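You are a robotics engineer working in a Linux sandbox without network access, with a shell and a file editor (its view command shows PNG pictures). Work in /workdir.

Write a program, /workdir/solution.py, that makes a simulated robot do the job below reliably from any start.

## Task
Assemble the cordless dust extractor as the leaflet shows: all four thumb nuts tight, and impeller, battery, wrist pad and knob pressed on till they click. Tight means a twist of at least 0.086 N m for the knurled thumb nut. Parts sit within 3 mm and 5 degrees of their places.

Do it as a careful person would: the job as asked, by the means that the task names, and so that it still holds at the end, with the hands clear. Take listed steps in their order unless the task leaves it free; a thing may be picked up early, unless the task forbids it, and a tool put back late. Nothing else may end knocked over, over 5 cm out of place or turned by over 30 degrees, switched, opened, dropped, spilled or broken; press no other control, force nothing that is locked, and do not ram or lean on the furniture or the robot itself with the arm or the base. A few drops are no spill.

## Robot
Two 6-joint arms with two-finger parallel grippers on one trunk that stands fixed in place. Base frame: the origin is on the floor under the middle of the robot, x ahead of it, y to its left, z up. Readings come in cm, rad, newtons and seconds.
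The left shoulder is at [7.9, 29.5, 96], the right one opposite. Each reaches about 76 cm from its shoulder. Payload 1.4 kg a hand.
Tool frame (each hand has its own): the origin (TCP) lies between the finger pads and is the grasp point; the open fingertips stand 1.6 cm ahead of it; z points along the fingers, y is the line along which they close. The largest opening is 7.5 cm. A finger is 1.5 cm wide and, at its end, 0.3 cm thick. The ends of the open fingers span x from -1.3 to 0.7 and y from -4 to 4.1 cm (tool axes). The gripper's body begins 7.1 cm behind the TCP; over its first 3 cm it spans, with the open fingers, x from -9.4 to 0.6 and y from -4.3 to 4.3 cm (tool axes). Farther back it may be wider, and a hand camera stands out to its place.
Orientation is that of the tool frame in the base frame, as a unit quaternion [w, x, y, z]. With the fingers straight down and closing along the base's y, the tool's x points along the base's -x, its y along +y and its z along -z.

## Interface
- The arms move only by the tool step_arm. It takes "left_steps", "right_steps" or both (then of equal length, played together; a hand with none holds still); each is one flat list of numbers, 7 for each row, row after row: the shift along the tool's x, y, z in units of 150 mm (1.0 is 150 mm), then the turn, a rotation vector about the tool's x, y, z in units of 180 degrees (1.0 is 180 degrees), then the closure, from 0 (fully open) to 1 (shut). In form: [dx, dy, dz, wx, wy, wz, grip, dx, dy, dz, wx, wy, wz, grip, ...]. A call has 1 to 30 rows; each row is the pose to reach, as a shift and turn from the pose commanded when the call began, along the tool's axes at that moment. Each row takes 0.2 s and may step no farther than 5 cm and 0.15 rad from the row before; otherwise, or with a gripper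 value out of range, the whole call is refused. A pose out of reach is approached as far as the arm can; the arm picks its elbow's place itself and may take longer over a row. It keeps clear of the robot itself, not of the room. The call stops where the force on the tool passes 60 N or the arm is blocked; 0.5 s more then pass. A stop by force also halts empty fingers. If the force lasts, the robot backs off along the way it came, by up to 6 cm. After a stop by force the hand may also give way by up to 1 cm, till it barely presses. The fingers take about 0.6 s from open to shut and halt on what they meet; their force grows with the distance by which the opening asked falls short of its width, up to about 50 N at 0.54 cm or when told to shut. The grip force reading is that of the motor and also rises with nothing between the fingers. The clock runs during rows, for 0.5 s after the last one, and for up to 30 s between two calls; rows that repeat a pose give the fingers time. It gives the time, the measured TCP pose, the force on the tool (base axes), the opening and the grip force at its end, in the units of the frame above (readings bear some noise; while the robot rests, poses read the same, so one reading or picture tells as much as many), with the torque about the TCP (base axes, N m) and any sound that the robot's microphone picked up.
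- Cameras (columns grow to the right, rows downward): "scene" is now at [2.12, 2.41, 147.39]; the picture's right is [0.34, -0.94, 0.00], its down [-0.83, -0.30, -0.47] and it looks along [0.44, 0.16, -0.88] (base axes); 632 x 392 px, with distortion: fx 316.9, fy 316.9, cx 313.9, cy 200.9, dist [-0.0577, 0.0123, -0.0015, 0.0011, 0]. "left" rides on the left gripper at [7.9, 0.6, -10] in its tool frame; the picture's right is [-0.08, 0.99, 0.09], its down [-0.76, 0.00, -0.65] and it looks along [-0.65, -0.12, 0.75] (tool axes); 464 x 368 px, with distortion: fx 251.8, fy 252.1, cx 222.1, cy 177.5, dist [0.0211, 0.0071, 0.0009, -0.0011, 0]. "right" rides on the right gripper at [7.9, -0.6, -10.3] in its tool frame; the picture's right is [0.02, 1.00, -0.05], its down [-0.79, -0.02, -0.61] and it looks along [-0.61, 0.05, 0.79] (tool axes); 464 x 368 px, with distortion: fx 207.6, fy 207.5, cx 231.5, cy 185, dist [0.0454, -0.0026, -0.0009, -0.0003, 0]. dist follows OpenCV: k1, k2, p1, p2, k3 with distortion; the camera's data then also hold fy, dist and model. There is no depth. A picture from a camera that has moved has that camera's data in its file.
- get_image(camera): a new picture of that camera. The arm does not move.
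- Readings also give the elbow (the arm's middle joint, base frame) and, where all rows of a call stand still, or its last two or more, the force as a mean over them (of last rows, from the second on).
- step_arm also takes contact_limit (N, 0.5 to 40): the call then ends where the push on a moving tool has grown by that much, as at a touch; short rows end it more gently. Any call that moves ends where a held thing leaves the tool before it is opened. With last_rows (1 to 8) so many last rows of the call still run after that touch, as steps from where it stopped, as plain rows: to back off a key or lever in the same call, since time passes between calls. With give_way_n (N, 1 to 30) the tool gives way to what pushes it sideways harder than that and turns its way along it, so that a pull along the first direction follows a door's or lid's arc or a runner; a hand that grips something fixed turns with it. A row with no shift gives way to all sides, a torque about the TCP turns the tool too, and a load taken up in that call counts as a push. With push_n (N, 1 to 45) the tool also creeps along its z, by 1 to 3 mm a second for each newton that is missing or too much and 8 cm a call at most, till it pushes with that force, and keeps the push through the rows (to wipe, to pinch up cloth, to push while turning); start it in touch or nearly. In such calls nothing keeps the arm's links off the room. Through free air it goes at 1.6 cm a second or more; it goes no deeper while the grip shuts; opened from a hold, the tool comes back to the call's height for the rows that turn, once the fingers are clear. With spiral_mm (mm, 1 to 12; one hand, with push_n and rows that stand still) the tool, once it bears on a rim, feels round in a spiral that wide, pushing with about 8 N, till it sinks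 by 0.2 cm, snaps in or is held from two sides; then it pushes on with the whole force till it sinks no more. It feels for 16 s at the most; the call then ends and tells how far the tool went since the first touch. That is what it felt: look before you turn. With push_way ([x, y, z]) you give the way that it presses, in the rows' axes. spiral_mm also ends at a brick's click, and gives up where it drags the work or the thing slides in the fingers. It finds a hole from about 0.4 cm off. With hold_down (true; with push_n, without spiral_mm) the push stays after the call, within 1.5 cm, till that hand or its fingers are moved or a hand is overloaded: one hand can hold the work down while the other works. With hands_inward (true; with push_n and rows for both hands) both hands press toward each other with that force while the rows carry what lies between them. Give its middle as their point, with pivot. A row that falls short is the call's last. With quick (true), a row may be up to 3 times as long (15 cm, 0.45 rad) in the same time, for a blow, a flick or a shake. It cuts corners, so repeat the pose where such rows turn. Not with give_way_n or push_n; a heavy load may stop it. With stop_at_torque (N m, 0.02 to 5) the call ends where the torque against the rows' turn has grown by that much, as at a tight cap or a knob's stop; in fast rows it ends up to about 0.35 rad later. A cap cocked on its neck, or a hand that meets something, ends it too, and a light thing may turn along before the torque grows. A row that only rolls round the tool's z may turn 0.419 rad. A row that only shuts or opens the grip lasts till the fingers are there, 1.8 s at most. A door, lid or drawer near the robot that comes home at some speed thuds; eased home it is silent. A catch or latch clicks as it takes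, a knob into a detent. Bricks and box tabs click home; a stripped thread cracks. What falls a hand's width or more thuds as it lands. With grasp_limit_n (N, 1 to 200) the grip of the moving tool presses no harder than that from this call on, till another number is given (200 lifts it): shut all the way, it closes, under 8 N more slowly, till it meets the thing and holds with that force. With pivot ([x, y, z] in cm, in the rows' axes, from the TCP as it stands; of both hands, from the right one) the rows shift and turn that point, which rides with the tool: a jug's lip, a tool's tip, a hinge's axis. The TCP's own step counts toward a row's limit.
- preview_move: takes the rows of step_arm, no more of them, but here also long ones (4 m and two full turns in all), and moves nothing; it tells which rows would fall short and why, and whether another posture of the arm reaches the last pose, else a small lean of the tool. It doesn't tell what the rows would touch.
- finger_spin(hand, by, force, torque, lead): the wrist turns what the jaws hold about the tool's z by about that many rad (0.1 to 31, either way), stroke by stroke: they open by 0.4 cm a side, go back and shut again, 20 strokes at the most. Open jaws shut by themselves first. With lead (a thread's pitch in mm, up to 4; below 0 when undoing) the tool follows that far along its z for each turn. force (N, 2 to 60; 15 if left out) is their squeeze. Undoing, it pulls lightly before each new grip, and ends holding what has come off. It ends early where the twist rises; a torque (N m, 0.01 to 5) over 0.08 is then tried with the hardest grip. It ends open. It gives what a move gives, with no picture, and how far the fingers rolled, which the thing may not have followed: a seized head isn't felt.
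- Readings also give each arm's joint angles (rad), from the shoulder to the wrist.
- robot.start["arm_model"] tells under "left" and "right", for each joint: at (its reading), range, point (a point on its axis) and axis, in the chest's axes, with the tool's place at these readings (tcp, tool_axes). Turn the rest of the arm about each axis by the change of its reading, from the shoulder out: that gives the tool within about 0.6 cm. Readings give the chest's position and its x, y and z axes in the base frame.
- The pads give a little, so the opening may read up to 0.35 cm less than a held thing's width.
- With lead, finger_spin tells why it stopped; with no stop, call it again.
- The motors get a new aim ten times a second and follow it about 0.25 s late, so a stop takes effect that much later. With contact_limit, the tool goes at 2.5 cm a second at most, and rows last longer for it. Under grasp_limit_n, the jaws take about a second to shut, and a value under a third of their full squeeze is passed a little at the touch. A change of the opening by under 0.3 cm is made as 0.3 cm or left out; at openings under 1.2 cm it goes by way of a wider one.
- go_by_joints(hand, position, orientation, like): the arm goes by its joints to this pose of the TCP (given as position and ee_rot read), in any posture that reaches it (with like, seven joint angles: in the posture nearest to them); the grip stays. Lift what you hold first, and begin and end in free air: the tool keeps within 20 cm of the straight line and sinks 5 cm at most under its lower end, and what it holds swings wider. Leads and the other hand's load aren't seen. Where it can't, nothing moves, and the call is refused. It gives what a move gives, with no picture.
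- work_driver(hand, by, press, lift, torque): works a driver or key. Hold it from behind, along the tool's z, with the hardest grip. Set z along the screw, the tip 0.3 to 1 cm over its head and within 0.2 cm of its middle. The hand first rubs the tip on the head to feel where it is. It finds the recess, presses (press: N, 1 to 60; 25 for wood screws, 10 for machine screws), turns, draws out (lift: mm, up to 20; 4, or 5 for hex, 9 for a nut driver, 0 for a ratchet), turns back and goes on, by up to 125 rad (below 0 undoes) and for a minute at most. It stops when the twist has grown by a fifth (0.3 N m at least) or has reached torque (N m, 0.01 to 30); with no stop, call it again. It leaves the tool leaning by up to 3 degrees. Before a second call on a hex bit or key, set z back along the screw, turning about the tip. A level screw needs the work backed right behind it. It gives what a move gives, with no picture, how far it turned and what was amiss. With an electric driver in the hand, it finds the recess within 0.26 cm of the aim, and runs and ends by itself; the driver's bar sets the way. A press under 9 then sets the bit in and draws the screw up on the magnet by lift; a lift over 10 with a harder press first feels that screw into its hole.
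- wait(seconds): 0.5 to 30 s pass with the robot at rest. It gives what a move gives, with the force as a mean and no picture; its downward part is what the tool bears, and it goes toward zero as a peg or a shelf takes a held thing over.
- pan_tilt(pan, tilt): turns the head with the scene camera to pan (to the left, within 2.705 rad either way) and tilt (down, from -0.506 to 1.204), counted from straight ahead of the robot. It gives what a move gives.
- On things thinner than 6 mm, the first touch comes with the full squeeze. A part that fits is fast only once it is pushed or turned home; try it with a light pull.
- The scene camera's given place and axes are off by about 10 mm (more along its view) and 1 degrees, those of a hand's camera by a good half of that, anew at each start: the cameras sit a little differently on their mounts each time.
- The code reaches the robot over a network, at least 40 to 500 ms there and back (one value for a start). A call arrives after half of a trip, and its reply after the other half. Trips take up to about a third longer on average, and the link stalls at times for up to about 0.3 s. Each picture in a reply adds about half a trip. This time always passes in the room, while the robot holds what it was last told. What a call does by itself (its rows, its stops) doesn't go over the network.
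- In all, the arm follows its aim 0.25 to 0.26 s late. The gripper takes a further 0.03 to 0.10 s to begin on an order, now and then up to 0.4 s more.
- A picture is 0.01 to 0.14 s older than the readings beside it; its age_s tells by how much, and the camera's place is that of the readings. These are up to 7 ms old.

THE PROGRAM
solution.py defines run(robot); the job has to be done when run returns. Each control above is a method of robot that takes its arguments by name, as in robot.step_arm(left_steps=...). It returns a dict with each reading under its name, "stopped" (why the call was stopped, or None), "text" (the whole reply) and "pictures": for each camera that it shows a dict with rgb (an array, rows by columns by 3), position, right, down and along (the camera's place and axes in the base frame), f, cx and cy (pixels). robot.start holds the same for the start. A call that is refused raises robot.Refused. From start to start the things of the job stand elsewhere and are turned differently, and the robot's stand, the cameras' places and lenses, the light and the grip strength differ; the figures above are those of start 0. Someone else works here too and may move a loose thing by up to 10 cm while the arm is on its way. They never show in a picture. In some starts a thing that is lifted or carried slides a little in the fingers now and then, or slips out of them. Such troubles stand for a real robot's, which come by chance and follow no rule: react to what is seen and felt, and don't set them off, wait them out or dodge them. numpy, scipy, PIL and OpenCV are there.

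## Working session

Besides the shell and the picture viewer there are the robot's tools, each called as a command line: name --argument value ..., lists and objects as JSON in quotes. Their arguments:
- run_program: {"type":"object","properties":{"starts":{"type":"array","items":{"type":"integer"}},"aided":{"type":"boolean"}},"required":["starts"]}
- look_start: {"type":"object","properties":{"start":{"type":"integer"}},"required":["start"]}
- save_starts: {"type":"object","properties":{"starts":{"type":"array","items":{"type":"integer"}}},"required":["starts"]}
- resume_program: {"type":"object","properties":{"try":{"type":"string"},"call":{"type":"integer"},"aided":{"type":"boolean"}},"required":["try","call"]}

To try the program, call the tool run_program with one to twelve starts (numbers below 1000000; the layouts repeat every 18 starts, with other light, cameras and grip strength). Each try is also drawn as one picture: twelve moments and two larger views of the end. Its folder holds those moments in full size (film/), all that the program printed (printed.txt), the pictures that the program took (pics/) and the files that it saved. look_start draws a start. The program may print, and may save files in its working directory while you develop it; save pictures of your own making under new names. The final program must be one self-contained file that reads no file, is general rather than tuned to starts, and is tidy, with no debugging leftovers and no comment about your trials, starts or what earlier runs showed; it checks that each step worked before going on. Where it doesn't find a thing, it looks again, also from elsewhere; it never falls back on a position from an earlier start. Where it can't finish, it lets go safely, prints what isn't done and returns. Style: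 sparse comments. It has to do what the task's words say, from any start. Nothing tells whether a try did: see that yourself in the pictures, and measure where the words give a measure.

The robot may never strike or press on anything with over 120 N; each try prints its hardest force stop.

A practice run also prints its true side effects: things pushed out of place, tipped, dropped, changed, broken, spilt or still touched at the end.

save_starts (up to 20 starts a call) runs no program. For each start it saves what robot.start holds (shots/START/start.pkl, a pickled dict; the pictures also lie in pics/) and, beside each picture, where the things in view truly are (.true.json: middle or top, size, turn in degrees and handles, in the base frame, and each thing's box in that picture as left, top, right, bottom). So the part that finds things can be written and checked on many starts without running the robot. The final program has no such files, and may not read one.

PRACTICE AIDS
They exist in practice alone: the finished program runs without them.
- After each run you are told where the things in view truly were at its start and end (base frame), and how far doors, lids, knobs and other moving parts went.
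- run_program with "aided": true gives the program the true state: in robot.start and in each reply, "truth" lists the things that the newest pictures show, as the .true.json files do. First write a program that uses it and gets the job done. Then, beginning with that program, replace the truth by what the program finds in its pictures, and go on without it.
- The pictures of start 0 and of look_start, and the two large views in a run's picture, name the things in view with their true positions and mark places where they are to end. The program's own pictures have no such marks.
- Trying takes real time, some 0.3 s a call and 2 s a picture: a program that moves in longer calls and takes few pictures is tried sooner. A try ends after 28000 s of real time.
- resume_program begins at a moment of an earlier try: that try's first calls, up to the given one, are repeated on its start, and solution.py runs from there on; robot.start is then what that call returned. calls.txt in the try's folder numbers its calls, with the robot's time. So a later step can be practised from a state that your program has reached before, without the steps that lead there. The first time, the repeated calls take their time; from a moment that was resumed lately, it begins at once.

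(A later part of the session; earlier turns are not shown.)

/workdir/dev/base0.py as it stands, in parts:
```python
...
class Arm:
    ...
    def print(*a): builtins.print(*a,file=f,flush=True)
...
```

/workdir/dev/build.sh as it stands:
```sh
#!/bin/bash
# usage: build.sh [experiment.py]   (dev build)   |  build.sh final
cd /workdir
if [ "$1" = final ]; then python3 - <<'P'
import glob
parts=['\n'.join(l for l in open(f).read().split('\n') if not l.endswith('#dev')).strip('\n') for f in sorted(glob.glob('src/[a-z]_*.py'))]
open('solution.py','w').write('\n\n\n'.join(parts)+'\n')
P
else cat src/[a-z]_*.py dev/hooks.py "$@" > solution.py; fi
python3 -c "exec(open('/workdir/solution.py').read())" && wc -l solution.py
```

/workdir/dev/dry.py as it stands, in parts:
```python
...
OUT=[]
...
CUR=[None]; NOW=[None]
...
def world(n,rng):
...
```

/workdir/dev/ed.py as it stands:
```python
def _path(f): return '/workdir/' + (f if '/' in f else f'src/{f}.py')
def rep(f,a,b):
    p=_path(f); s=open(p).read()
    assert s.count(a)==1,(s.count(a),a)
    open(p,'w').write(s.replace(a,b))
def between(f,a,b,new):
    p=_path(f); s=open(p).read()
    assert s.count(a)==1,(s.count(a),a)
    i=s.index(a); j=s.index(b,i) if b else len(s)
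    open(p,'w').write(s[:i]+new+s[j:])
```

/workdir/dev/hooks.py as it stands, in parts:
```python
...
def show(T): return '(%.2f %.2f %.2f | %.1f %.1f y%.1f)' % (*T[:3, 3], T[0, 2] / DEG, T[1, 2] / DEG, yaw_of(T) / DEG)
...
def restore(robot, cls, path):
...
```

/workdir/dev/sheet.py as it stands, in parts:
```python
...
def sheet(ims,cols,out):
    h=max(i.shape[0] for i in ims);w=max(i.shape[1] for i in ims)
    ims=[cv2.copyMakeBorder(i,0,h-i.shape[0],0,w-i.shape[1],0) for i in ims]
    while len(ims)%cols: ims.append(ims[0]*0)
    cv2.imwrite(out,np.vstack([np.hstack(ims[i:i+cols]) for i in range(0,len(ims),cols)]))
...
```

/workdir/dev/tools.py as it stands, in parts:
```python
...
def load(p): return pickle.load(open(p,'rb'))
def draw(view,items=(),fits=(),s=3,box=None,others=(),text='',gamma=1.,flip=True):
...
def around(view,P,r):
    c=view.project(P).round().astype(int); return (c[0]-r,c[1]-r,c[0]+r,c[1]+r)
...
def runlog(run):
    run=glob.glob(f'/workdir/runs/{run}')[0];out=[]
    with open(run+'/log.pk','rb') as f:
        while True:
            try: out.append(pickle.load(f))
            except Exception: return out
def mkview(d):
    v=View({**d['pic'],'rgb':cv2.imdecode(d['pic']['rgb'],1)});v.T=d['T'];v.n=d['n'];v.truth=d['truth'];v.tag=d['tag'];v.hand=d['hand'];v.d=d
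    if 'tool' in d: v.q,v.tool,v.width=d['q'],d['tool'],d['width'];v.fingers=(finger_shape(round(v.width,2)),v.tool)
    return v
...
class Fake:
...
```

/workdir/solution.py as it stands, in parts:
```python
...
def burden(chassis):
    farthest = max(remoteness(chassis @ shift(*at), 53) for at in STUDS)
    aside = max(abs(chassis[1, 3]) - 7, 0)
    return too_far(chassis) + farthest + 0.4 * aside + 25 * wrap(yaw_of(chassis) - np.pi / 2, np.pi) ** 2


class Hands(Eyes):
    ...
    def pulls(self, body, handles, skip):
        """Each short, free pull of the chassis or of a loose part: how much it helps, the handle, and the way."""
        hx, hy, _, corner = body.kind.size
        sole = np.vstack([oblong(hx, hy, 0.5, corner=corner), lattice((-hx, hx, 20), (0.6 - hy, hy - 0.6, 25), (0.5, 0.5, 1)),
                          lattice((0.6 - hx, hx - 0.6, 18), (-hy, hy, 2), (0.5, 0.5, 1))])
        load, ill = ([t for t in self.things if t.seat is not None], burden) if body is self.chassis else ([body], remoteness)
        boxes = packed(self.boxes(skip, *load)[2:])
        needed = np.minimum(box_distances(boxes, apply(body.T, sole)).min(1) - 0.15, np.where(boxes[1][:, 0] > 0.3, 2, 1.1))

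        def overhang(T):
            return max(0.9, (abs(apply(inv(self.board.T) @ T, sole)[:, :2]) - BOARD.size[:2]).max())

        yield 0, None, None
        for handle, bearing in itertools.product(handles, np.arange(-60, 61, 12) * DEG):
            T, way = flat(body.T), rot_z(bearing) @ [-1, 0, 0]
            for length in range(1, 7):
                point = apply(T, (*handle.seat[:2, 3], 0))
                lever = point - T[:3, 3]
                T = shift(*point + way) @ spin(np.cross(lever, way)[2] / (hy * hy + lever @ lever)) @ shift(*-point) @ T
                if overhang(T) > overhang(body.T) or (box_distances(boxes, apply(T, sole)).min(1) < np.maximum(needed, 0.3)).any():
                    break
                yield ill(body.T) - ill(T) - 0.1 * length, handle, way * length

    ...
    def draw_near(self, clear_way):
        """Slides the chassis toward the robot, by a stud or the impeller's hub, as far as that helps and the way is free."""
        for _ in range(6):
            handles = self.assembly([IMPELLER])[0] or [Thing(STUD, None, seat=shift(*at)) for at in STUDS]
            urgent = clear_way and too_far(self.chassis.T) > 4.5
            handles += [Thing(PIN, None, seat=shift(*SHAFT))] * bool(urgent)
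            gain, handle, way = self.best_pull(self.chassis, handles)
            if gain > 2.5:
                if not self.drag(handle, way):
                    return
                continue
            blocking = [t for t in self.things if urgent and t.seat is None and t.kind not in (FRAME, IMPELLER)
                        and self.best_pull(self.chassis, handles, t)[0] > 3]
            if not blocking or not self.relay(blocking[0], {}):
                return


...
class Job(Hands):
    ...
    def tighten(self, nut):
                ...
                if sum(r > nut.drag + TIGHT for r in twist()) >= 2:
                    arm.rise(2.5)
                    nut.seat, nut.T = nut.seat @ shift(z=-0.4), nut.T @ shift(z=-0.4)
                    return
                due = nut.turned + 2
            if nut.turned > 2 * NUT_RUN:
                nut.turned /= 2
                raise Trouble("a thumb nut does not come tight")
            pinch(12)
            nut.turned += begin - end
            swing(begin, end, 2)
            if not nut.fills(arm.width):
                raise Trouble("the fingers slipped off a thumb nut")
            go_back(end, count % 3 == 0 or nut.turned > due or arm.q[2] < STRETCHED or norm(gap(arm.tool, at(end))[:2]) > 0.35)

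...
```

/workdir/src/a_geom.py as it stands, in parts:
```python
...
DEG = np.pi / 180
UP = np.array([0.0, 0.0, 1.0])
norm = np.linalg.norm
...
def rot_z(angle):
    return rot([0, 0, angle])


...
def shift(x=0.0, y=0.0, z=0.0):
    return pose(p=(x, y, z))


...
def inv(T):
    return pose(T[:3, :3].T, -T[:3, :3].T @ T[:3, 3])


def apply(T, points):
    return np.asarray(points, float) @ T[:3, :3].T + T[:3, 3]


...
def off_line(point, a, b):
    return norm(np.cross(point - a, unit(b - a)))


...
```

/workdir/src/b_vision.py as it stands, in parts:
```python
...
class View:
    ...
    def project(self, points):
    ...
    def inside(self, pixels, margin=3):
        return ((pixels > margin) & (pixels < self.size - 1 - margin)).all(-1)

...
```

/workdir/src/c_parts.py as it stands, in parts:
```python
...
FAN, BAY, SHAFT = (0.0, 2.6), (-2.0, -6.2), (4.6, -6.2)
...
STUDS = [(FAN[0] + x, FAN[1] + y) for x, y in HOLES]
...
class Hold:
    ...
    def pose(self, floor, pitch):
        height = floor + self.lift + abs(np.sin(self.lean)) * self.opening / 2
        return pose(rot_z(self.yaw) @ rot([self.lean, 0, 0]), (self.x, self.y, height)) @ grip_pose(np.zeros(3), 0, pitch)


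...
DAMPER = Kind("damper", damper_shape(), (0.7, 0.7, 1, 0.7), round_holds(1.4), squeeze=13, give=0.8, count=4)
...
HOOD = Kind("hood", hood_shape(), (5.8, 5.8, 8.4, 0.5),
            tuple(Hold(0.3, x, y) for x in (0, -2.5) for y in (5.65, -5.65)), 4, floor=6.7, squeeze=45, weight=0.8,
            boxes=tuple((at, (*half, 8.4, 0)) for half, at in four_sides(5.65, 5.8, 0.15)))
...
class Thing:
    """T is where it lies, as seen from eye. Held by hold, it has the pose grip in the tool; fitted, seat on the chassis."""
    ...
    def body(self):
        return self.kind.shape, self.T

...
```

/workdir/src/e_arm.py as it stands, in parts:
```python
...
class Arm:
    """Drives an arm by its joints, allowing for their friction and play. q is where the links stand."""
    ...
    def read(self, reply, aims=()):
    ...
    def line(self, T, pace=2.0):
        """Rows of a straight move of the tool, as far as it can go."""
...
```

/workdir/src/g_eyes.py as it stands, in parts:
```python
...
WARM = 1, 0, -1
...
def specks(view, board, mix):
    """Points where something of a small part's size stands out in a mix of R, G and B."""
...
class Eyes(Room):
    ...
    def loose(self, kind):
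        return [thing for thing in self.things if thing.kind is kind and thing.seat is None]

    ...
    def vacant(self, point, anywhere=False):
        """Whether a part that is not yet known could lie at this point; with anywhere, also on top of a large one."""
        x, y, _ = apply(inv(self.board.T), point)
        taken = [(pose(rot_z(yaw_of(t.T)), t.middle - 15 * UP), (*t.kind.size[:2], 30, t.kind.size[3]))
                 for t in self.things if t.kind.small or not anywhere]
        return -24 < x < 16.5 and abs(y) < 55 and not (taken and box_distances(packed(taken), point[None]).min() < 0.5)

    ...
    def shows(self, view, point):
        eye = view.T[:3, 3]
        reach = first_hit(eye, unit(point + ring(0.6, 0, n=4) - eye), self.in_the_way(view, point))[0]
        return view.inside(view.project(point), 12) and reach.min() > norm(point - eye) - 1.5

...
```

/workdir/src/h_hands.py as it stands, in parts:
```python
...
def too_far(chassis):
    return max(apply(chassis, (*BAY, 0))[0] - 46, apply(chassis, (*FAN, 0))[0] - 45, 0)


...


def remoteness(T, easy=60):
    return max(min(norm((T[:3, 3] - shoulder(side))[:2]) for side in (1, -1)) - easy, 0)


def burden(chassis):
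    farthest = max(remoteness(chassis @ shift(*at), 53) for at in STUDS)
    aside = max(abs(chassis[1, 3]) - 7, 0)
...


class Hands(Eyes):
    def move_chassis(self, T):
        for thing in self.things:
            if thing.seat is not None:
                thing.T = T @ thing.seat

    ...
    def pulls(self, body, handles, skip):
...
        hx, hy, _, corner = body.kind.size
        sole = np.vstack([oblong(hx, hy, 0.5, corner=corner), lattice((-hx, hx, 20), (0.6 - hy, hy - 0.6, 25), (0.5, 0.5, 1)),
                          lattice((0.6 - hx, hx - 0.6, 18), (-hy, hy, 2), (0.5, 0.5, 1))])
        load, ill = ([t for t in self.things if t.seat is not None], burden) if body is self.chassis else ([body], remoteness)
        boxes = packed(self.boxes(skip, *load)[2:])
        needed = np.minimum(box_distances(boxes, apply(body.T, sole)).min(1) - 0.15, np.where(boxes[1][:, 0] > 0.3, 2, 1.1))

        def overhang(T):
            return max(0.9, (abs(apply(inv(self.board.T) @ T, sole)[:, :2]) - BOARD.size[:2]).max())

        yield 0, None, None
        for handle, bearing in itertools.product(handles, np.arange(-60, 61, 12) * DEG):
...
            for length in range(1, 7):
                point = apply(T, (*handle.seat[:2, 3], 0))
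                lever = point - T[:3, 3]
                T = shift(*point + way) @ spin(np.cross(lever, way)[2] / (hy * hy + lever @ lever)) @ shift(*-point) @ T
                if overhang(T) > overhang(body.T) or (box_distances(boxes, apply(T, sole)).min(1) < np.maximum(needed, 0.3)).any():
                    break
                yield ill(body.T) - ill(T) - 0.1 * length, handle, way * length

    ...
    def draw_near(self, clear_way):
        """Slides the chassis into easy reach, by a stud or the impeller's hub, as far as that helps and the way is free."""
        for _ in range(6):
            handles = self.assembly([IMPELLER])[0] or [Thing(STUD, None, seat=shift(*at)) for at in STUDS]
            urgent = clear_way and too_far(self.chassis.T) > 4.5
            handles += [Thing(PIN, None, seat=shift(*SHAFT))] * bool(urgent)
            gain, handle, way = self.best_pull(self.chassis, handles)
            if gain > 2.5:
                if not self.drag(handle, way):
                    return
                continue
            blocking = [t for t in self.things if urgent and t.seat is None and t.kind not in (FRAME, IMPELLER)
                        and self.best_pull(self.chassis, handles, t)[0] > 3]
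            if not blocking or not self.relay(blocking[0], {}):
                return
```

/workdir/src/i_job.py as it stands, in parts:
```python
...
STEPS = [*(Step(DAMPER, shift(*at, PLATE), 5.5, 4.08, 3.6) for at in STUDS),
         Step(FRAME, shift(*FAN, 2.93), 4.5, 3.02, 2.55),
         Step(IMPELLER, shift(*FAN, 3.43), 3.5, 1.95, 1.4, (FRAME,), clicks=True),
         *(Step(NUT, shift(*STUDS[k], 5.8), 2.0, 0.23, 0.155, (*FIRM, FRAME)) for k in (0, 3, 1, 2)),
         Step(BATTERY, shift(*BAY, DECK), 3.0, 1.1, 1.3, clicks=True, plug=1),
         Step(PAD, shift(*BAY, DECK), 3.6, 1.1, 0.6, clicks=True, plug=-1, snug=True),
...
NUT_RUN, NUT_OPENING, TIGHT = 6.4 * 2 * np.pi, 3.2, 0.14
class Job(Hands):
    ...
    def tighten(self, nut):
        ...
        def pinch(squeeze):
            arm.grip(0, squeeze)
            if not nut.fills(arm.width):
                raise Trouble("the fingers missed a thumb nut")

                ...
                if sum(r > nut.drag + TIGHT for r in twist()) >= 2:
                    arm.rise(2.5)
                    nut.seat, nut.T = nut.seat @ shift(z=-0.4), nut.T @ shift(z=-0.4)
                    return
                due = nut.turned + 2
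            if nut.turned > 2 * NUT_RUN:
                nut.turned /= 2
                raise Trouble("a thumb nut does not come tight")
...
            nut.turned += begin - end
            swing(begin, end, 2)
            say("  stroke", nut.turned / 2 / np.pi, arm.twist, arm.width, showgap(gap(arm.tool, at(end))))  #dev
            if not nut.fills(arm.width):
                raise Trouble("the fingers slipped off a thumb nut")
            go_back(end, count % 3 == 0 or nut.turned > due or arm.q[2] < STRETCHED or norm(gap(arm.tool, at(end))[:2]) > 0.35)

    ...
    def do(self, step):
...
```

View /workdir/v/a.png

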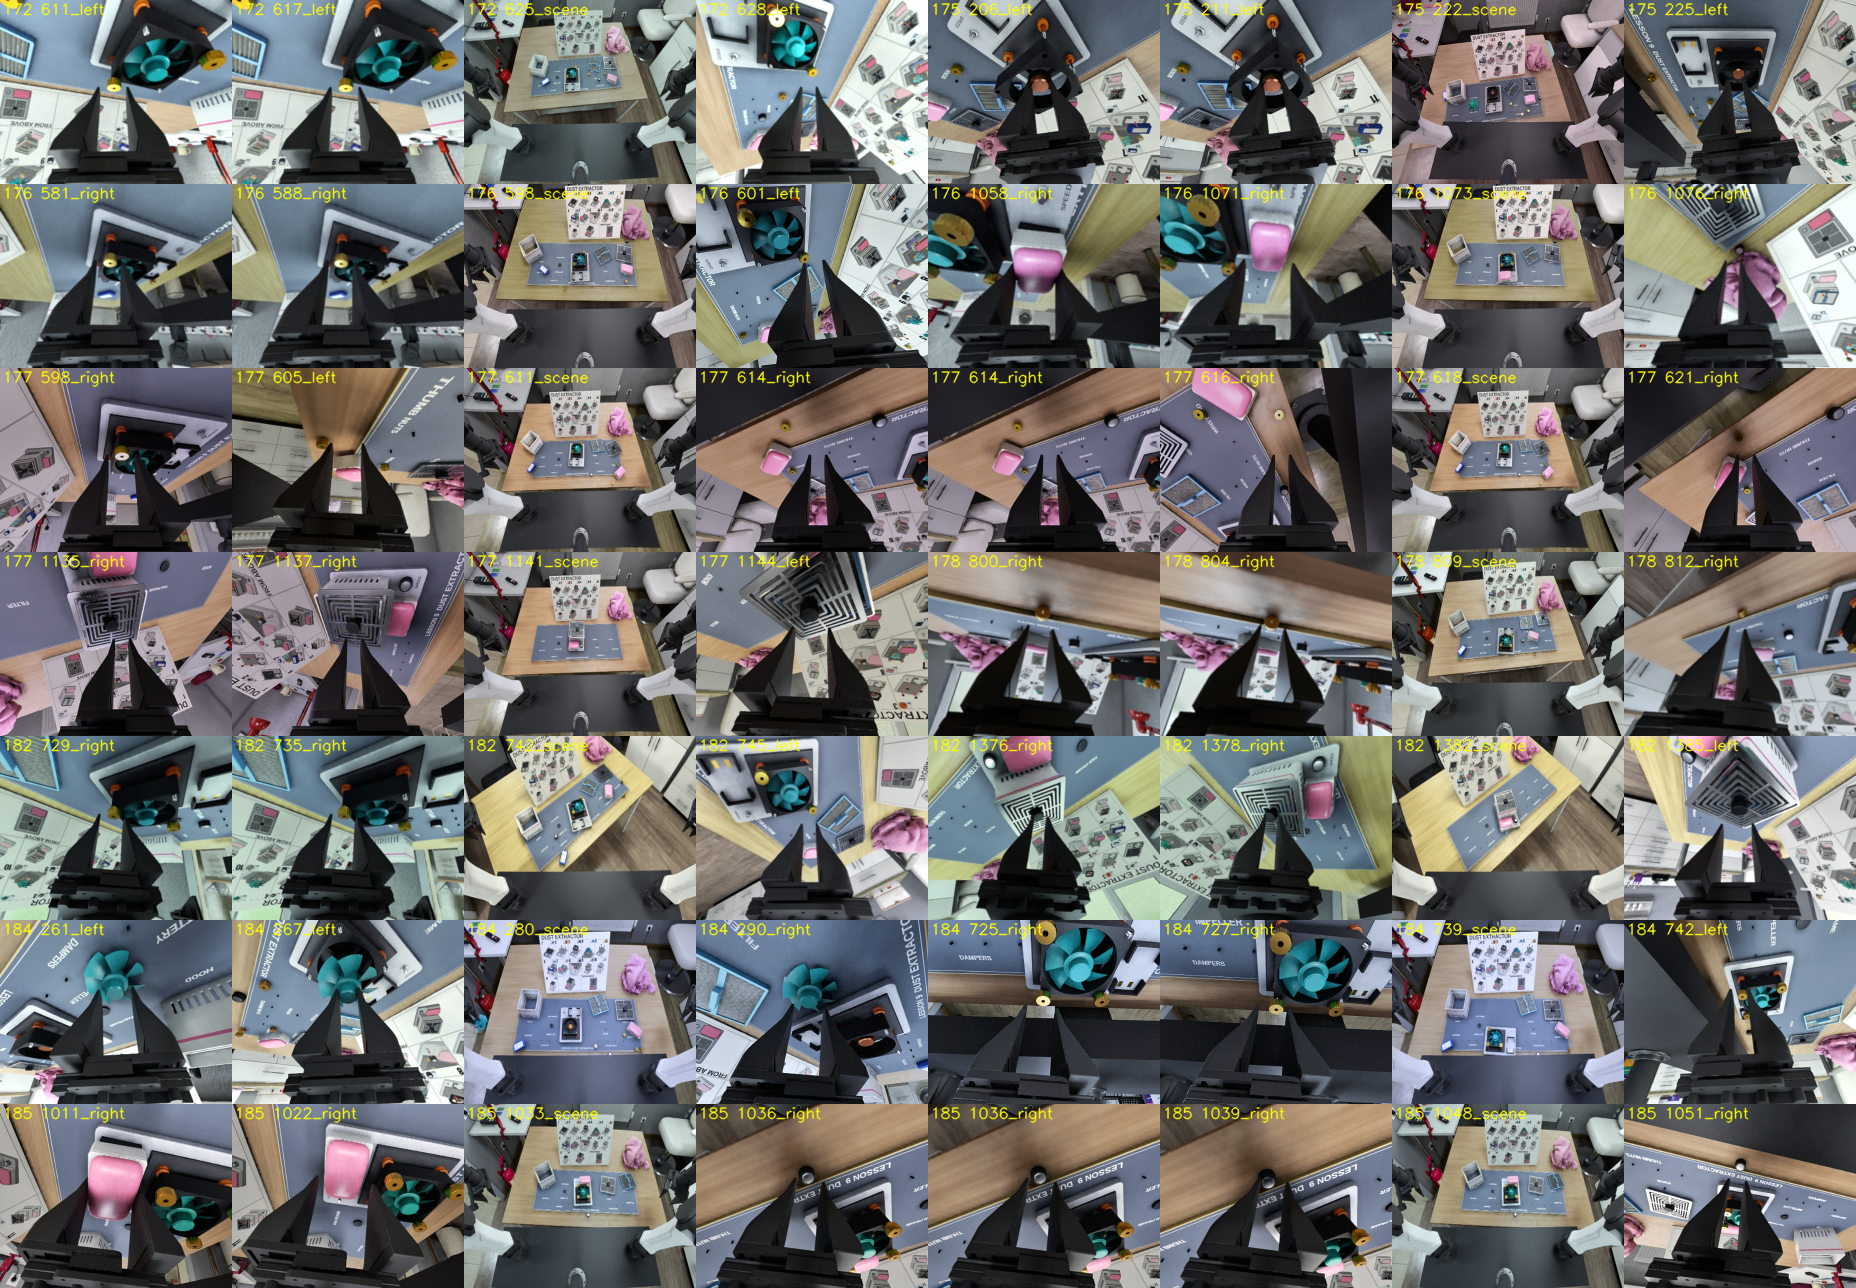

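```bash
cd /workdir; grep -v -E "s (step_arm|get_image)$" runs/044_start175/calls.txt | head -30; cat > /tmp/e.py <<'E'
exec(open('/workdir/dev/ed.py').read())
rep('h_hands','''def remoteness(T, easy=60):''','''def too_near(chassis):
    return max(25 - min(apply(chassis, (*at, 0))[0] for at in (BAY, SHAFT, *STUDS)), 0)


def remoteness(T, easy=60):''')
rep('h_hands','''    return too_far(chassis) + farthest + 0.4 * aside''','''    return too_far(chassis) + 2 * too_near(chassis) + farthest + 0.4 * aside''')
rep('h_hands','''        """Each short, free pull of the chassis or of a loose part: how much it helps, the handle, and the way."""''','''        """Each short, free pull of the chassis or a loose part (outward if it is too near): its gain, the handle and the way."""''')
rep('h_hands','''rot_z(bearing) @ [-1, 0, 0]
''','''rot_z(bearing) @ [1 if too_near(body.T) else -1, 0, 0]
''')
rep('h_hands','''"""Slides the chassis toward the robot, by a stud''','''"""Slides the chassis into easy reach, by a stud''')
rep('i_job','''            pinch(12)
            nut.turned += begin - end
''','''            pinch(12 if nut.turned + begin - end < 0.86 * NUT_RUN else 6)
            nut.turned += begin - end
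''')
E
python3 /tmp/e.py; cat > /tmp/t.py <<'E'
__name__='x'
exec(open('/workdir/dev/dry.py').read())
for n in range(17):
    H=world(n,np.random.default_rng(0)); print(n,round(min(apply(H.chassis.T, (*at, 0))[0] for at in (BAY, SHAFT, *STUDS)),1),end='; ')
print()
for n,(x,y,yaw) in ((4,(20.8,4.0,-41)),(4,(25,5,-1)),(13,(27,12,-130))):
    H=world(n,np.random.default_rng(0)); DEV['patience']=0; H.missing=lambda k:False
    for st in STEPS[:10]:
        t=(H.loose(st.kind) or [None])[0]
        if t is None: t=Thing(st.kind,None); H.things.append(t)
        t.seat=st.seat
    H.move_chassis(pose(rot_z(yaw*DEG),(x,y,H.level))); line=[]
    for st in STEPS[10:]:
        OUT.clear(); CUR[0]=st.kind
        if not H.loose(st.kind): continue
        try: H.do(st)
        except Trouble as e:
            for a in H.arms:
                if a.held: a.held.grip=None; a.held=None
            t=H.loose(st.kind)[0]; t.seat=st.seat; t.T=H.chassis.T@st.seat
        line.append(' '.join(OUT))
    print(n,show(H.chassis.T),'|'.join(line))
E
OMP_NUM_THREADS=1 python3 /tmp/t.py
```

```text
3 7.3 s pan_tilt
5 17.4 s go_by_joints
25 49.9 s go_by_joints
190 366.3 s go_by_joints
193 370.9 s go_by_joints
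702 1531.5 s go_by_joints
730 1596.0 s go_by_joints
933 2045.4 s go_by_joints
1015 2180.6 s go_by_joints
1056 2244.1 s go_by_joints
0 43.8; 1 44.4; 2 46.3; 3 49.9; 4 28.0; 5 35.8; 6 40.4; 7 46.0; 8 31.4; 9 33.3; 10 48.5; 11 33.7; 12 33.2; 13 27.1; 14 41.3; 15 40.7; 16 50.0; 
4 (31.99 -0.41 75.00 | 0.0 0.0 y-41.0) drag(32 y-41) L5|R30|R30***^ >down R11|L15|R15|R15
4 (29.12 2.62 75.00 | 0.0 0.0 y-1.0) drag(29 y-1) L5|R5|R30***^ >down R12|L15|R15|R15
13 (32.87 15.75 75.00 | 0.0 0.0 y-130.0) drag(33 y-130) L15|R30|R25|L10|L10|R25
```

```bash
cd /workdir && sed -n 1,12p dev/hooks.py; python3 - <<'E'
import json
for r in ('044_start184','043_start166','038_start148'):
    print(r,json.load(open(f'/workdir/runs/{r}/pics/000_scene.json'))['f'])
E
```

```text
import sys, pickle, time, os, builtins, traceback
np.set_printoptions(suppress=True, linewidth=220, precision=2)
DEV = dict(n=0, clock=0., truth=None, out=None, log=None, tag='')
USUAL_KEYS = ('clock', 'position', 'ee_rot', 'wrist_force', 'wrist_torque', 'grip_width', 'grasp_force', 'joint angles', 'elbow', 'chest', 'head pan', 'stopped', 'text', 'pictures', 'truth', 'mean', 'allow a turn', 'stops so far')
def say(*a):
    if DEV['out'] is None: DEV['out'] = open('out.txt', 'w')
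    builtins.print('%6.1f' % DEV['clock'], *[round(float(x), 2) if isinstance(x, (float, np.floating)) else x for x in a], file=DEV['out'], flush=True)
def keep(kind, **d):
    if DEV['log'] is None: DEV['log'] = open('log.pk', 'wb')
    pickle.dump(dict(kind=kind, clock=DEV['clock'], tag=DEV['tag'], **d), DEV['log']); DEV['log'].flush()
def dev_reply(arm, r):
    DEV['clock'] = r['clock']
044_start184 337.8
043_start166 259.0
038_start148 321.7
```

```bash
cd /workdir && grep -n "pinch(12" src/i_job.py && grep -n "too_near" src/h_hands.py && cat > dev/only.py <<'E'
LIMIT = 3000
_run = run
def run(robot):
    global ONLY
    f = robot.start["pictures"]["scene"]["f"]
    ONLY = range(9) if f > 330 else range(8) if f > 300 else [*range(8), 10]
    if f < 300:
        _grip = Arm.grip
        Arm.grip = lambda self, opening, squeeze=200: _grip(self, opening, 28 if squeeze == 6 else squeeze)
    _run(robot)
E
dev/build.sh dev/full.py dev/only.py
```

```text
455:            pinch(12 if nut.turned + begin - end < 0.86 * NUT_RUN else 6)
13:def too_near(chassis):
24:    return too_far(chassis) + 2 * too_near(chassis) + farthest + 0.4 * aside + 25 * wrap(yaw_of(chassis) - np.pi / 2, np.pi) ** 2
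363:            T, way = flat(body.T), rot_z(bearing) @ [1 if too_near(body.T) else -1, 0, 0]
2550 solution.py
```

run_program --starts '[184,148,166]' --aided true

```text
start 184: the program ran to its end; ended at 1605 s after 801 calls; force stops 0; side effects: none; picture: runs/045_start184/film.png
truly, at the start (base frame, cm): extractor chassis middle [34.2, 5.1, 77.3], turned 89.0 degrees; rubber damper middle [40.6, 39.8, 74.8], turned -140.0 degrees; rubber damper middle [37.0, 41.1, 73.9], turned 75.0 degrees; rubber damper middle [19.3, 18.6, 73.9], turned 134.0 degrees; rubber damper middle [19.5, 14.1, 73.9], turned 136.0 degrees; fan frame middle [41.9, 19.5, 75.5], turned 168.0 degrees; extractor hood middle [43.8, 31.3, 78.5], turned 87.0 degrees; pleated filter middle [45.0, -12.7, 75.4], turned -73.0 degrees; top grille middle [41.7, -30.0, 75.3], turned 89.0 degrees; fan impeller middle [29.2, 23.4, 75.9], turned 67.0 degrees; knurled thumb nut middle [22.7, -9.4, 74.9], turned -133.0 degrees; knurled thumb nut middle [20.5, -36.7, 74.9], turned 82.0 degrees; knurled thumb nut middle [28.0, -27.4, 74.9], turned -20.0 degrees; knurled thumb nut middle [20.9, -33.4, 74.9], turned 106.0 degrees; battery pack middle [22.9, 36.0, 75.2], turned -65.0 degrees; wrist pad middle [29.9, -33.8, 76.0], turned 51.0 degrees
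truly, at the end (base frame, cm): extractor chassis middle [33.7, 5.5, 77.3], turned 90.0 degrees; rubber damper middle [34.7, 2.0, 76.7], turned 114.0 degrees; rubber damper middle [37.0, 41.1, 73.9], turned 75.0 degrees; rubber damper middle [34.7, 9.1, 76.7], turned 43.0 degrees; rubber damper middle [27.5, 1.9, 76.7], turned -52.0 degrees; fan frame middle [41.9, 19.5, 75.5], turned 168.0 degrees; extractor hood middle [43.8, 31.3, 78.5], turned 87.0 degrees; pleated filter middle [45.0, -12.7, 75.4], turned -73.0 degrees; top grille middle [41.8, -30.0, 75.3], turned 89.0 degrees; fan impeller middle [29.2, 23.4, 75.9], turned 67.0 degrees; knurled thumb nut middle [22.7, -9.4, 74.9], turned -133.0 degrees; knurled thumb nut middle [20.5, -36.7, 74.9], turned 82.0 degrees; knurled thumb nut middle [28.0, -27.4, 74.9], turned -20.0 degrees; knurled thumb nut middle [20.9, -33.4, 74.9], turned 106.0 degrees; battery pack middle [22.9, 36.0, 75.2], turned -65.0 degrees; wrist pad middle [29.9, -33.8, 76.0], turned 51.0 degrees
failed 3 no damper is to be seen

start 148: the program ran to its end; ended at 1207 s after 580 calls; force stops 0; side effects: none; picture: runs/045_start148/film.png
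truly, at the start (base frame, cm): extractor chassis middle [34.2, 5.1, 77.3], turned 89.0 degrees; rubber damper middle [40.6, 39.8, 74.8], turned -140.0 degrees; rubber damper middle [37.0, 41.1, 73.9], turned 75.0 degrees; rubber damper middle [19.5, 14.1, 73.9], turned 136.0 degrees; fan frame middle [41.9, 19.5, 75.5], turned 168.0 degrees; extractor hood middle [43.8, 31.3, 78.5], turned 87.0 degrees; pleated filter middle [45.0, -12.7, 75.4], turned -73.0 degrees; top grille middle [41.7, -30.0, 75.3], turned 89.0 degrees; fan impeller middle [29.2, 23.4, 75.9], turned 67.0 degrees; knurled thumb nut middle [22.7, -9.4, 74.9], turned -133.0 degrees; knurled thumb nut middle [20.5, -36.7, 74.9], turned 82.0 degrees; knurled thumb nut middle [28.0, -27.4, 74.9], turned -20.0 degrees; knurled thumb nut middle [20.9, -33.4, 74.9], turned 106.0 degrees; battery pack middle [22.9, 36.0, 75.2], turned -65.0 degrees; wrist pad middle [29.9, -33.8, 76.0], turned 51.0 degrees; speed knob middle [18.9, -17.5, 74.1], turned -32.0 degrees
truly, at the end (base frame, cm): extractor chassis middle [33.9, 5.0, 77.3], turned 88.0 degrees; rubber damper middle [27.6, 1.7, 76.7], turned 98.0 degrees; rubber damper middle [27.8, 8.8, 76.7], turned 25.0 degrees; rubber damper middle [35.0, 8.5, 76.7], turned 15.0 degrees; fan frame middle [31.3, 5.1, 78.4], turned 178.0 degrees; extractor hood middle [43.9, 31.3, 78.5], turned 87.0 degrees; pleated filter middle [45.0, -12.7, 75.4], turned -73.0 degrees; top grille middle [41.7, -30.0, 75.3], turned 89.0 degrees; fan impeller middle [31.3, 5.2, 79.2], turned 51.0 degrees; knurled thumb nut middle [34.7, 1.4, 80.3], turned 159.0 degrees; knurled thumb nut middle [20.5, -36.7, 74.9], turned 82.0 degrees; knurled thumb nut middle [27.8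, 8.8, 80.3], turned 77.0 degrees; knurled thumb nut middle [20.9, -33.4, 74.9], turned 106.0 degrees; battery pack middle [22.9, 36.0, 75.2], turned -65.0 degrees; wrist pad middle [29.9, -33.8, 76.0], turned 51.0 degrees; speed knob middle [18.9, -17.5, 74.1], turned -32.0 degrees

start 166: the program ran to its end; ended at 1446 s after 678 calls; force stops 0; side effects: none; picture: runs/045_start166/film.png
truly, at the start (base frame, cm): extractor chassis middle [34.2, 5.1, 77.3], turned 89.0 degrees; rubber damper middle [37.0, 41.1, 73.9], turned 75.0 degrees; rubber damper middle [19.5, 14.1, 73.9], turned 136.0 degrees; fan frame middle [41.9, 19.5, 75.5], turned 168.0 degrees; extractor hood middle [43.9, 31.3, 78.5], turned 87.0 degrees; pleated filter middle [44.9, -12.7, 75.4], turned -74.0 degrees; top grille middle [41.7, -30.0, 75.3], turned 89.0 degrees; fan impeller middle [29.2, 23.4, 75.9], turned 67.0 degrees; knurled thumb nut middle [22.7, -9.4, 74.9], turned -133.0 degrees; knurled thumb nut middle [20.5, -36.7, 74.9], turned 82.0 degrees; knurled thumb nut middle [28.0, -27.4, 74.9], turned -20.0 degrees; knurled thumb nut middle [20.9, -33.4, 74.9], turned 106.0 degrees; battery pack middle [22.9, 35.9, 75.2], turned -65.0 degrees; wrist pad middle [29.9, -33.9, 76.0], turned 51.0 degrees; speed knob middle [18.9, -17.5, 74.1], turned -32.0 degrees; extractor lesson board middle [35.0, 1.1, 74.1], turned -91.0 degrees
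truly, at the end (base frame, cm): extractor chassis middle [34.1, 5.1, 77.3], turned 88.0 degrees; rubber damper middle [35.0, 1.5, 76.7], turned -67.0 degrees; rubber damper middle [35.2, 8.6, 76.7], turned -146.0 degrees; fan frame middle [31.5, 5.2, 78.4], turned 178.0 degrees; extractor hood middle [43.9, 31.3, 78.5], turned 87.0 degrees; pleated filter middle [44.9, -12.7, 75.4], turned -74.0 degrees; top grille middle [41.7, -30.0, 75.3], turned 89.0 degrees; fan impeller middle [31.5, 5.2, 79.2], turned 51.0 degrees; knurled thumb nut middle [35.0, 1.5, 80.3], turned 161.0 degrees; knurled thumb nut middle [20.5, -36.7, 74.9], turned 82.0 degrees; knurled thumb nut middle [28.0, 8.8, 80.3], turned -43.0 degrees; knurled thumb nut middle [20.9, -33.4, 74.9], turned 106.0 degrees; battery pack middle [40.2, 2.9, 76.6], turned -92.0 degrees; wrist pad middle [29.9, -33.8, 76.0], turned 51.0 degrees; speed knob middle [18.9, -17.5, 74.1], turned -32.0 degrees; pink t-shirt middle [61.6, -41.0, 77.8], its own corners (two of the hem, then the upper outer ends) [[52.2, -41.7, 73.7], [62.6, -39.2, 73.5], [53.3, -53.8, 74.6], [54.8, -35.0, 73.5]], the middle of its top edge [72.5, -44.4, 73.9], 12% lying open
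```

```bash
cd /workdir && dev/sm 045 | cut -c1-600; grep -E "STEP|SEEK|small|PICK|TROUBLE" runs/045_start184/out.txt | cut -c1-170 | head -60; for s in 148 166; do grep -E "stroke (5|6|7)|TWIST" runs/045_start$s/out.txt | cut -c1-120; done
```

```text
148 (4) |0@78 seek L0.|1@141 L20.|2@190 L20 > L9.|3@288 L25 > L9.|4@379 L10.|5@407 L10.|6@464 R15 lu5.TT|7@834 R15 lu20 lu5.TT END@1207 real 2102
166 (4) |0@86 seek L5.|1@190 L20.|2@243 R20 > L15.|3@354 L25 > L9.|4@456 L10.|5@496 L10.|6@541 R10 lu5. lu6. lu5.TT|7@1001 R15 lu24 lu5.TT|10@1381 L5 lu15. END@1445 real 2458
184 (4) |0@77 seek L20.|1@176 seek L25 > seek R21.|2@385 seek L25 > seek L9.|3@574 seek [740 nodamper to be seen] seek [912 nodamper to be seen] seek [1091 nodamper to be seen] seek [1263 nodamper to be seen] seek [1435 nodamper to be seen] seek [1605 nodamper to be seen] FAILED
  77.4   small damper 0.68 1.0 (19.08 13.77 74.07 | 0.0 -0.0 y-0.1) True
  77.4   small damper 0.67 1.0 (18.71 18.31 74.07 | -0.0 0.0 y0.1) True
  77.4   small knob 0.65 0.96 (18.41 -17.63 74.07 | 0.0 -0.0 y-0.1) True
  77.4   small thumb nut 0.6 0.94 (27.60 -27.58 74.97 | -0.0 -0.1 y0.0) True
  77.4   small thumb nut 0.58 0.94 (22.54 -9.96 74.97 | 0.0 -0.0 y0.4) True
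  77.4   small thumb nut 0.45 0.82 (20.14 -37.02 74.97 | 0.0 0.0 y-0.0) True
  77.4   small thumb nut 0.44 0.82 (20.57 -33.68 74.97 | 0.0 -0.0 y-0.0) True
  77.4   small thumb nut 0.44 1.0 (35.63 39.61 74.95 | -0.0 57.3 y90.0) True
  77.4   small thumb nut 0.17 0.68 (29.17 -37.70 79.37 | 40.8 -40.2 y-44.5) False
  77.4 STEP 0 damper real 83
  77.4 SEEK damper None
 133.3   small damper 0.67 1.0 (40.23 39.50 74.97 | 0.0 0.0 y0.0) True
 133.3 PICK damper left (40.23 39.50 74.97 | 0.0 0.0 y0.0) pitch 20.0 0.0
 176.2 STEP 1 damper real 173
 176.2 SEEK damper None
 226.5 PICK damper left (19.08 13.77 74.07 | 0.0 -0.0 y-0.1) pitch 25.01 3.1
 287.2 SEEK damper None
 330.6   small damper 0.07 0.7 (19.78 -1.47 75.67 | 14.8 55.3 y75.0) True
 336.8 PICK damper right (33.41 -3.66 74.83 | 0.6 -1.1 y-165.2) pitch 21.09 0.0
 385.7 STEP 2 damper real 377
 385.7 SEEK damper None
 426.8   small damper 0.08 0.7 (20.05 -1.39 75.67 | 0.4 57.3 y89.6) True
 433.1 PICK damper left (18.71 18.31 74.07 | -0.0 0.0 y0.1) pitch 24.99 2.2
 488.8 SEEK damper None
 532.1 PICK damper left (33.30 -3.91 74.88 | 0.4 -0.7 y-135.3) pitch 9.2 0.0
 574.7 STEP 3 damper real 580
 574.7 SEEK damper None
 611.0   small damper 0.13 0.73 (18.88 -9.09 74.77 | 49.6 28.7 y30.0) True
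 740.4 TROUBLE no damper is to be seen 
 747.4 SEEK damper None
 912.6 TROUBLE no damper is to be seen 
 919.6 SEEK damper None
1091.0 TROUBLE no damper is to be seen 
1097.9 SEEK damper None
1263.7 TROUBLE no damper is to be seen 
1270.8 SEEK damper None
1435.3 TROUBLE no damper is to be seen 
1442.3 SEEK damper None
1475.2   small damper 0.08 0.73 (19.29 -9.75 74.77 | 14.9 55.3 y75.0) True
1605.0 TROUBLE no damper is to be seen 
 554.8   TWIST 0.42 [0.09, 0.11, 0.06, 0.07, 0.07] TRUE(-0.1 0.1 -0.0 mm y-54 t0)
 745.3   stroke 5.01 0.08 1.67 [-0.7 -0.5 -0.5 mm | 0.0 0.3 0.1]
 761.4   stroke 5.39 0.12 1.7 [-1.1 -0.4 -1.8 mm | 0.0 0.5 0.0]
 779.1   stroke 5.77 0.06 1.72 [0.0 -0.8 -2.2 mm | -0.1 0.1 0.1]
 794.8   stroke 6.15 0.1 1.72 [-0.1 -0.9 -2.3 mm | 0.1 0.4 -0.1]
 810.6   stroke 6.54 0.07 1.73 [-1.2 -0.8 -2.4 mm | -0.1 0.2 -0.1]
 833.0   TWIST 6.63 [0.19, 0.21, 0.29, 0.34, 0.34] TRUE(0.1 0.5 -4.0 mm y71 t0)
 924.5   TWIST 0.42 [0.06, 0.08, 0.11, 0.05, 0.12] TRUE(0.1 0.5 -0.0 mm y-148 t0)
1113.8   stroke 5.01 0.04 1.67 [1.6 -1.7 0.9 mm | 0.1 0.0 -0.2]
1130.7   stroke 5.39 0.09 1.67 [0.4 -0.9 2.6 mm | 0.1 0.2 0.1]
1146.6   stroke 5.77 0.12 1.69 [0.8 -1.4 -0.5 mm | 0.0 0.3 0.1]
1162.6   stroke 6.15 0.03 1.74 [-2.0 -1.0 -2.8 mm | 0.0 0.6 0.1]
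1179.5   stroke 6.54 0.06 1.76 [-2.4 -0.9 -2.9 mm | 0.0 0.5 0.2]
1199.7   TWIST 6.58 [0.23, 0.25] TRUE(0.1 0.5 -4.0 mm y-11 t0)
 700.1   TWIST 0.42 [0.06, 0.1, 0.07, 0.07, 0.08] TRUE(-0.1 0.1 -0.0 mm y-52 t0)
 906.0   stroke 5.01 0.09 1.66 [0.2 -0.7 -0.3 mm | -0.0 -0.0 0.1]
 923.0   stroke 5.39 0.08 1.66 [-0.0 -0.6 0.5 mm | 0.0 -0.0 0.3]
 939.7   stroke 5.77 0.08 1.65 [0.0 -0.4 1.4 mm | -0.1 0.1 0.6]
 956.3   stroke 6.15 0.26 1.65 [-1.0 -0.4 0.4 mm | -0.0 0.1 1.7]
 973.4   stroke 6.54 0.26 1.64 [0.6 -1.1 -0.8 mm | -0.2 -0.1 1.1]
1000.4   TWIST 6.63 [0.26, 0.12, 0.12, 0.34, 0.34] TRUE(-0.9 -0.5 -4.0 mm y72 t0)
1092.8   TWIST 0.42 [0.06, 0.11, 0.09, 0.09, 0.11] TRUE(-0.9 0.5 -0.0 mm y-147 t0)
1282.0   stroke 5.01 0.08 1.66 [-0.6 -1.2 1.8 mm | -0.1 0.3 0.3]
1302.3   stroke 5.39 0.07 1.66 [0.4 -0.6 2.1 mm | -0.2 -0.0 0.2]
1318.5   stroke 5.77 0.06 1.65 [-1.1 -0.2 2.3 mm | -0.0 0.4 -0.0]
1337.3   stroke 6.15 0.11 1.66 [-0.8 -0.3 3.9 mm | -0.0 0.3 0.6]
1354.1   stroke 6.54 0.19 1.64 [-0.9 -1.3 -0.5 mm | -0.3 -0.1 1.0]
1380.2   TWIST 6.63 [0.21, 0.14, 0.14, 0.34, 0.34] TRUE(-0.9 0.5 -4.0 mm y-131 t0)
```

```bash
cd /workdir && sed -n 80,110p dev/tools.py; cat > /tmp/t.py <<'E'
exec(open('/workdir/dev/tools.py').read())
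H=restore(Fake(),Job,'045_start184/cp_s03')
L=runlog('045_start184')
V=[mkview(d) for d in L if d['kind']=='view' and d['n']<125]
off=H.loose(HOOD)[0].T[:3,3]-np.array([43.8,31.3,74.3]); print(off, show(H.loose(HOOD)[0].T), show(H.board.T))
P=np.array([37.0,41.1,73.9])+off; print('in board',apply(inv(H.board.T),P),'vacant',H.vacant(P))
ims=[]
for v in V:
    p=v.project(P); d=norm(P-v.T[:3,3])
    if v.inside(p,0) and (d<45 or v.n<2):
        sp=[round(float(s),2) for s,at in specks(v,H.board.T,WARM) if off_line(at,v.T[:3,3],P)<1.5]
        print(v.n,v.tag,round(d),p.round(),H.shows(v,P),sp)
        ims.append(draw(v,[(DAMPER.shape,shift(*P-.5*UP))],s=2,box=around(v,P,55),text=f'{v.n} {d:.0f}',gamma=.75))
sheet(ims[:18],6,'/workdir/v/a.png')
E
python3 /tmp/t.py
```

```text
            except Exception: return out
def mkview(d):
    v=View({**d['pic'],'rgb':cv2.imdecode(d['pic']['rgb'],1)});v.T=d['T'];v.n=d['n'];v.truth=d['truth'];v.tag=d['tag'];v.hand=d['hand'];v.d=d
    if 'tool' in d: v.q,v.tool,v.width=d['q'],d['tool'],d['width'];v.fingers=(finger_shape(round(v.width,2)),v.tool)
    return v
def views(run,tag=None,ns=None): return [mkview(d) for d in runlog(run) if d['kind']=='view' and (tag is None or d['tag']==tag) and (ns is None or d['n'] in ns)]
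def film(run,ns,out='v/a.png',cols=3,r=None,size=480,gamma=.75,at=(0,0,1.4)):
    L=runlog(run);ims=[]
    for n in ns:
        v=[mkview(d) for d in L if d['kind']=='view' and d['n']==n][0]
        F=[type('F',(),d) for d in L if d['kind']=='fit' and d['n']==n]
        if r and hasattr(v,'tool'): ims.append(draw(v,fits=F,s=size/2/r,box=around(v,apply(v.tool,at),r),text=f'{n} {v.tag}',gamma=gamma))
        else: ims.append(draw(v,fits=F,s=size/v.size[0],text=f'{n} {v.tag}',gamma=gamma,flip=hasattr(v,'tool')))
    sheet(ims,cols,'/workdir/'+out)
class Fake:
    Refused=Exception
    def __init__(s,n=0): s.start=load(f'/workdir/shots/{n}/start.pkl')
def say(*a): print(*[round(float(x),2) if isinstance(x,(float,np.floating)) else x for x in a])
def keep(*a,**k): pass

NAMES={'chassis':CHASSIS,'damper':DAMPER,'thumb nut':NUT,'knob':KNOB,'fan frame':FRAME,'impeller':IMPELLER,'battery':BATTERY,'wrist pad':PAD,'hood':HOOD,'filter':FILTER,'grille':GRILLE}
def surveyed(run,cls=None):
    H=restore(Fake(),cls or Eyes,run+'/cp_cal'); V=[v for v in views(run) if v.tag in ('','cal','survey')]; seen={}
    for v in V:
        if v.hand!='scene': H.arms[v.hand=='right'].place(v)
        for t in v.truth or []:
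            if not any(n==t['name'] and norm(np.subtract(c,t['centre']))<1 for n,c in seen): seen[t['name'],tuple(t['centre'])]=t
    W=H.chassis.T@inv(tpose(truth_of('chassis',list(seen.values()))[0]))
    return H,V,[(k,apply(W,t['centre']),t['tilt'],t) for t in seen.values() for n,k in NAMES.items() if n in t['name']]
def middle_of(k,T): return Thing(k,T).middle
def picview(H,run,name,width):
[-0.44 -0.1   0.65] (43.36 31.20 74.95 | 0.2 -0.0 y-2.6) (34.68 0.79 74.07 | 0.0 0.0 y-0.3)
in board [ 1.68 40.22  0.47] vacant False
0  90 [143. 212.] False [0.58]
1 cal 53 [327. 316.] False []
20 survey 31 [250. 243.] False [0.99]
22 seek damper 28 [342. 318.] False []
23 seek damper 32 [152. 285.] False []
25 seek damper 35 [278. 303.] False []
27 seek damper 39 [316. 271.] False []
30 seek damper 24 [227.  85.] True [0.69]
31 seek damper 26 [267. 111.] False [0.65]
32 pick damper 18 [260. 179.] False [0.24]
33 pick damper 16 [268. 191.] False []
41 seek damper 28 [341. 318.] False []
42 seek damper 32 [153. 284.] False []
44 seek damper 35 [279. 303.] False []
46 seek damper 39 [313. 274.] False []
54 seek damper 28 [352. 319.] False []
55 seek damper 32 [156. 285.] False []
57 seek damper 35 [279. 302.] False []
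59 seek damper 38 [308. 280.] False []
74 seek damper 28 [344. 316.] False []
75 seek damper 32 [155. 284.] False []
77 seek damper 35 [279. 302.] False []
79 seek damper 39 [314. 274.] False []
88 seek damper 27 [350. 317.] False []
89 seek damper 32 [157. 284.] False []
90 seek damper 35 [280. 301.] False []
92 seek damper 39 [314. 275.] False []
105 seek damper 28 [345. 318.] False []
106 seek damper 32 [154. 285.] False []
107 seek damper 35 [281. 298.] False []
114 seek damper 26 [ 15. 213.] False [0.67]
115 seek damper 29 [191. 318.] False []
116 seek damper 29 [257. 139.] False [0.6]
117 seek damper 28 [204. 128.] False [0.72]
118 seek damper 23 [184.  45.] True [0.71]
119 seek damper 25 [312.  87.] True [0.6]
123 seek damper 39 [360. 177.] False [0.57]
```

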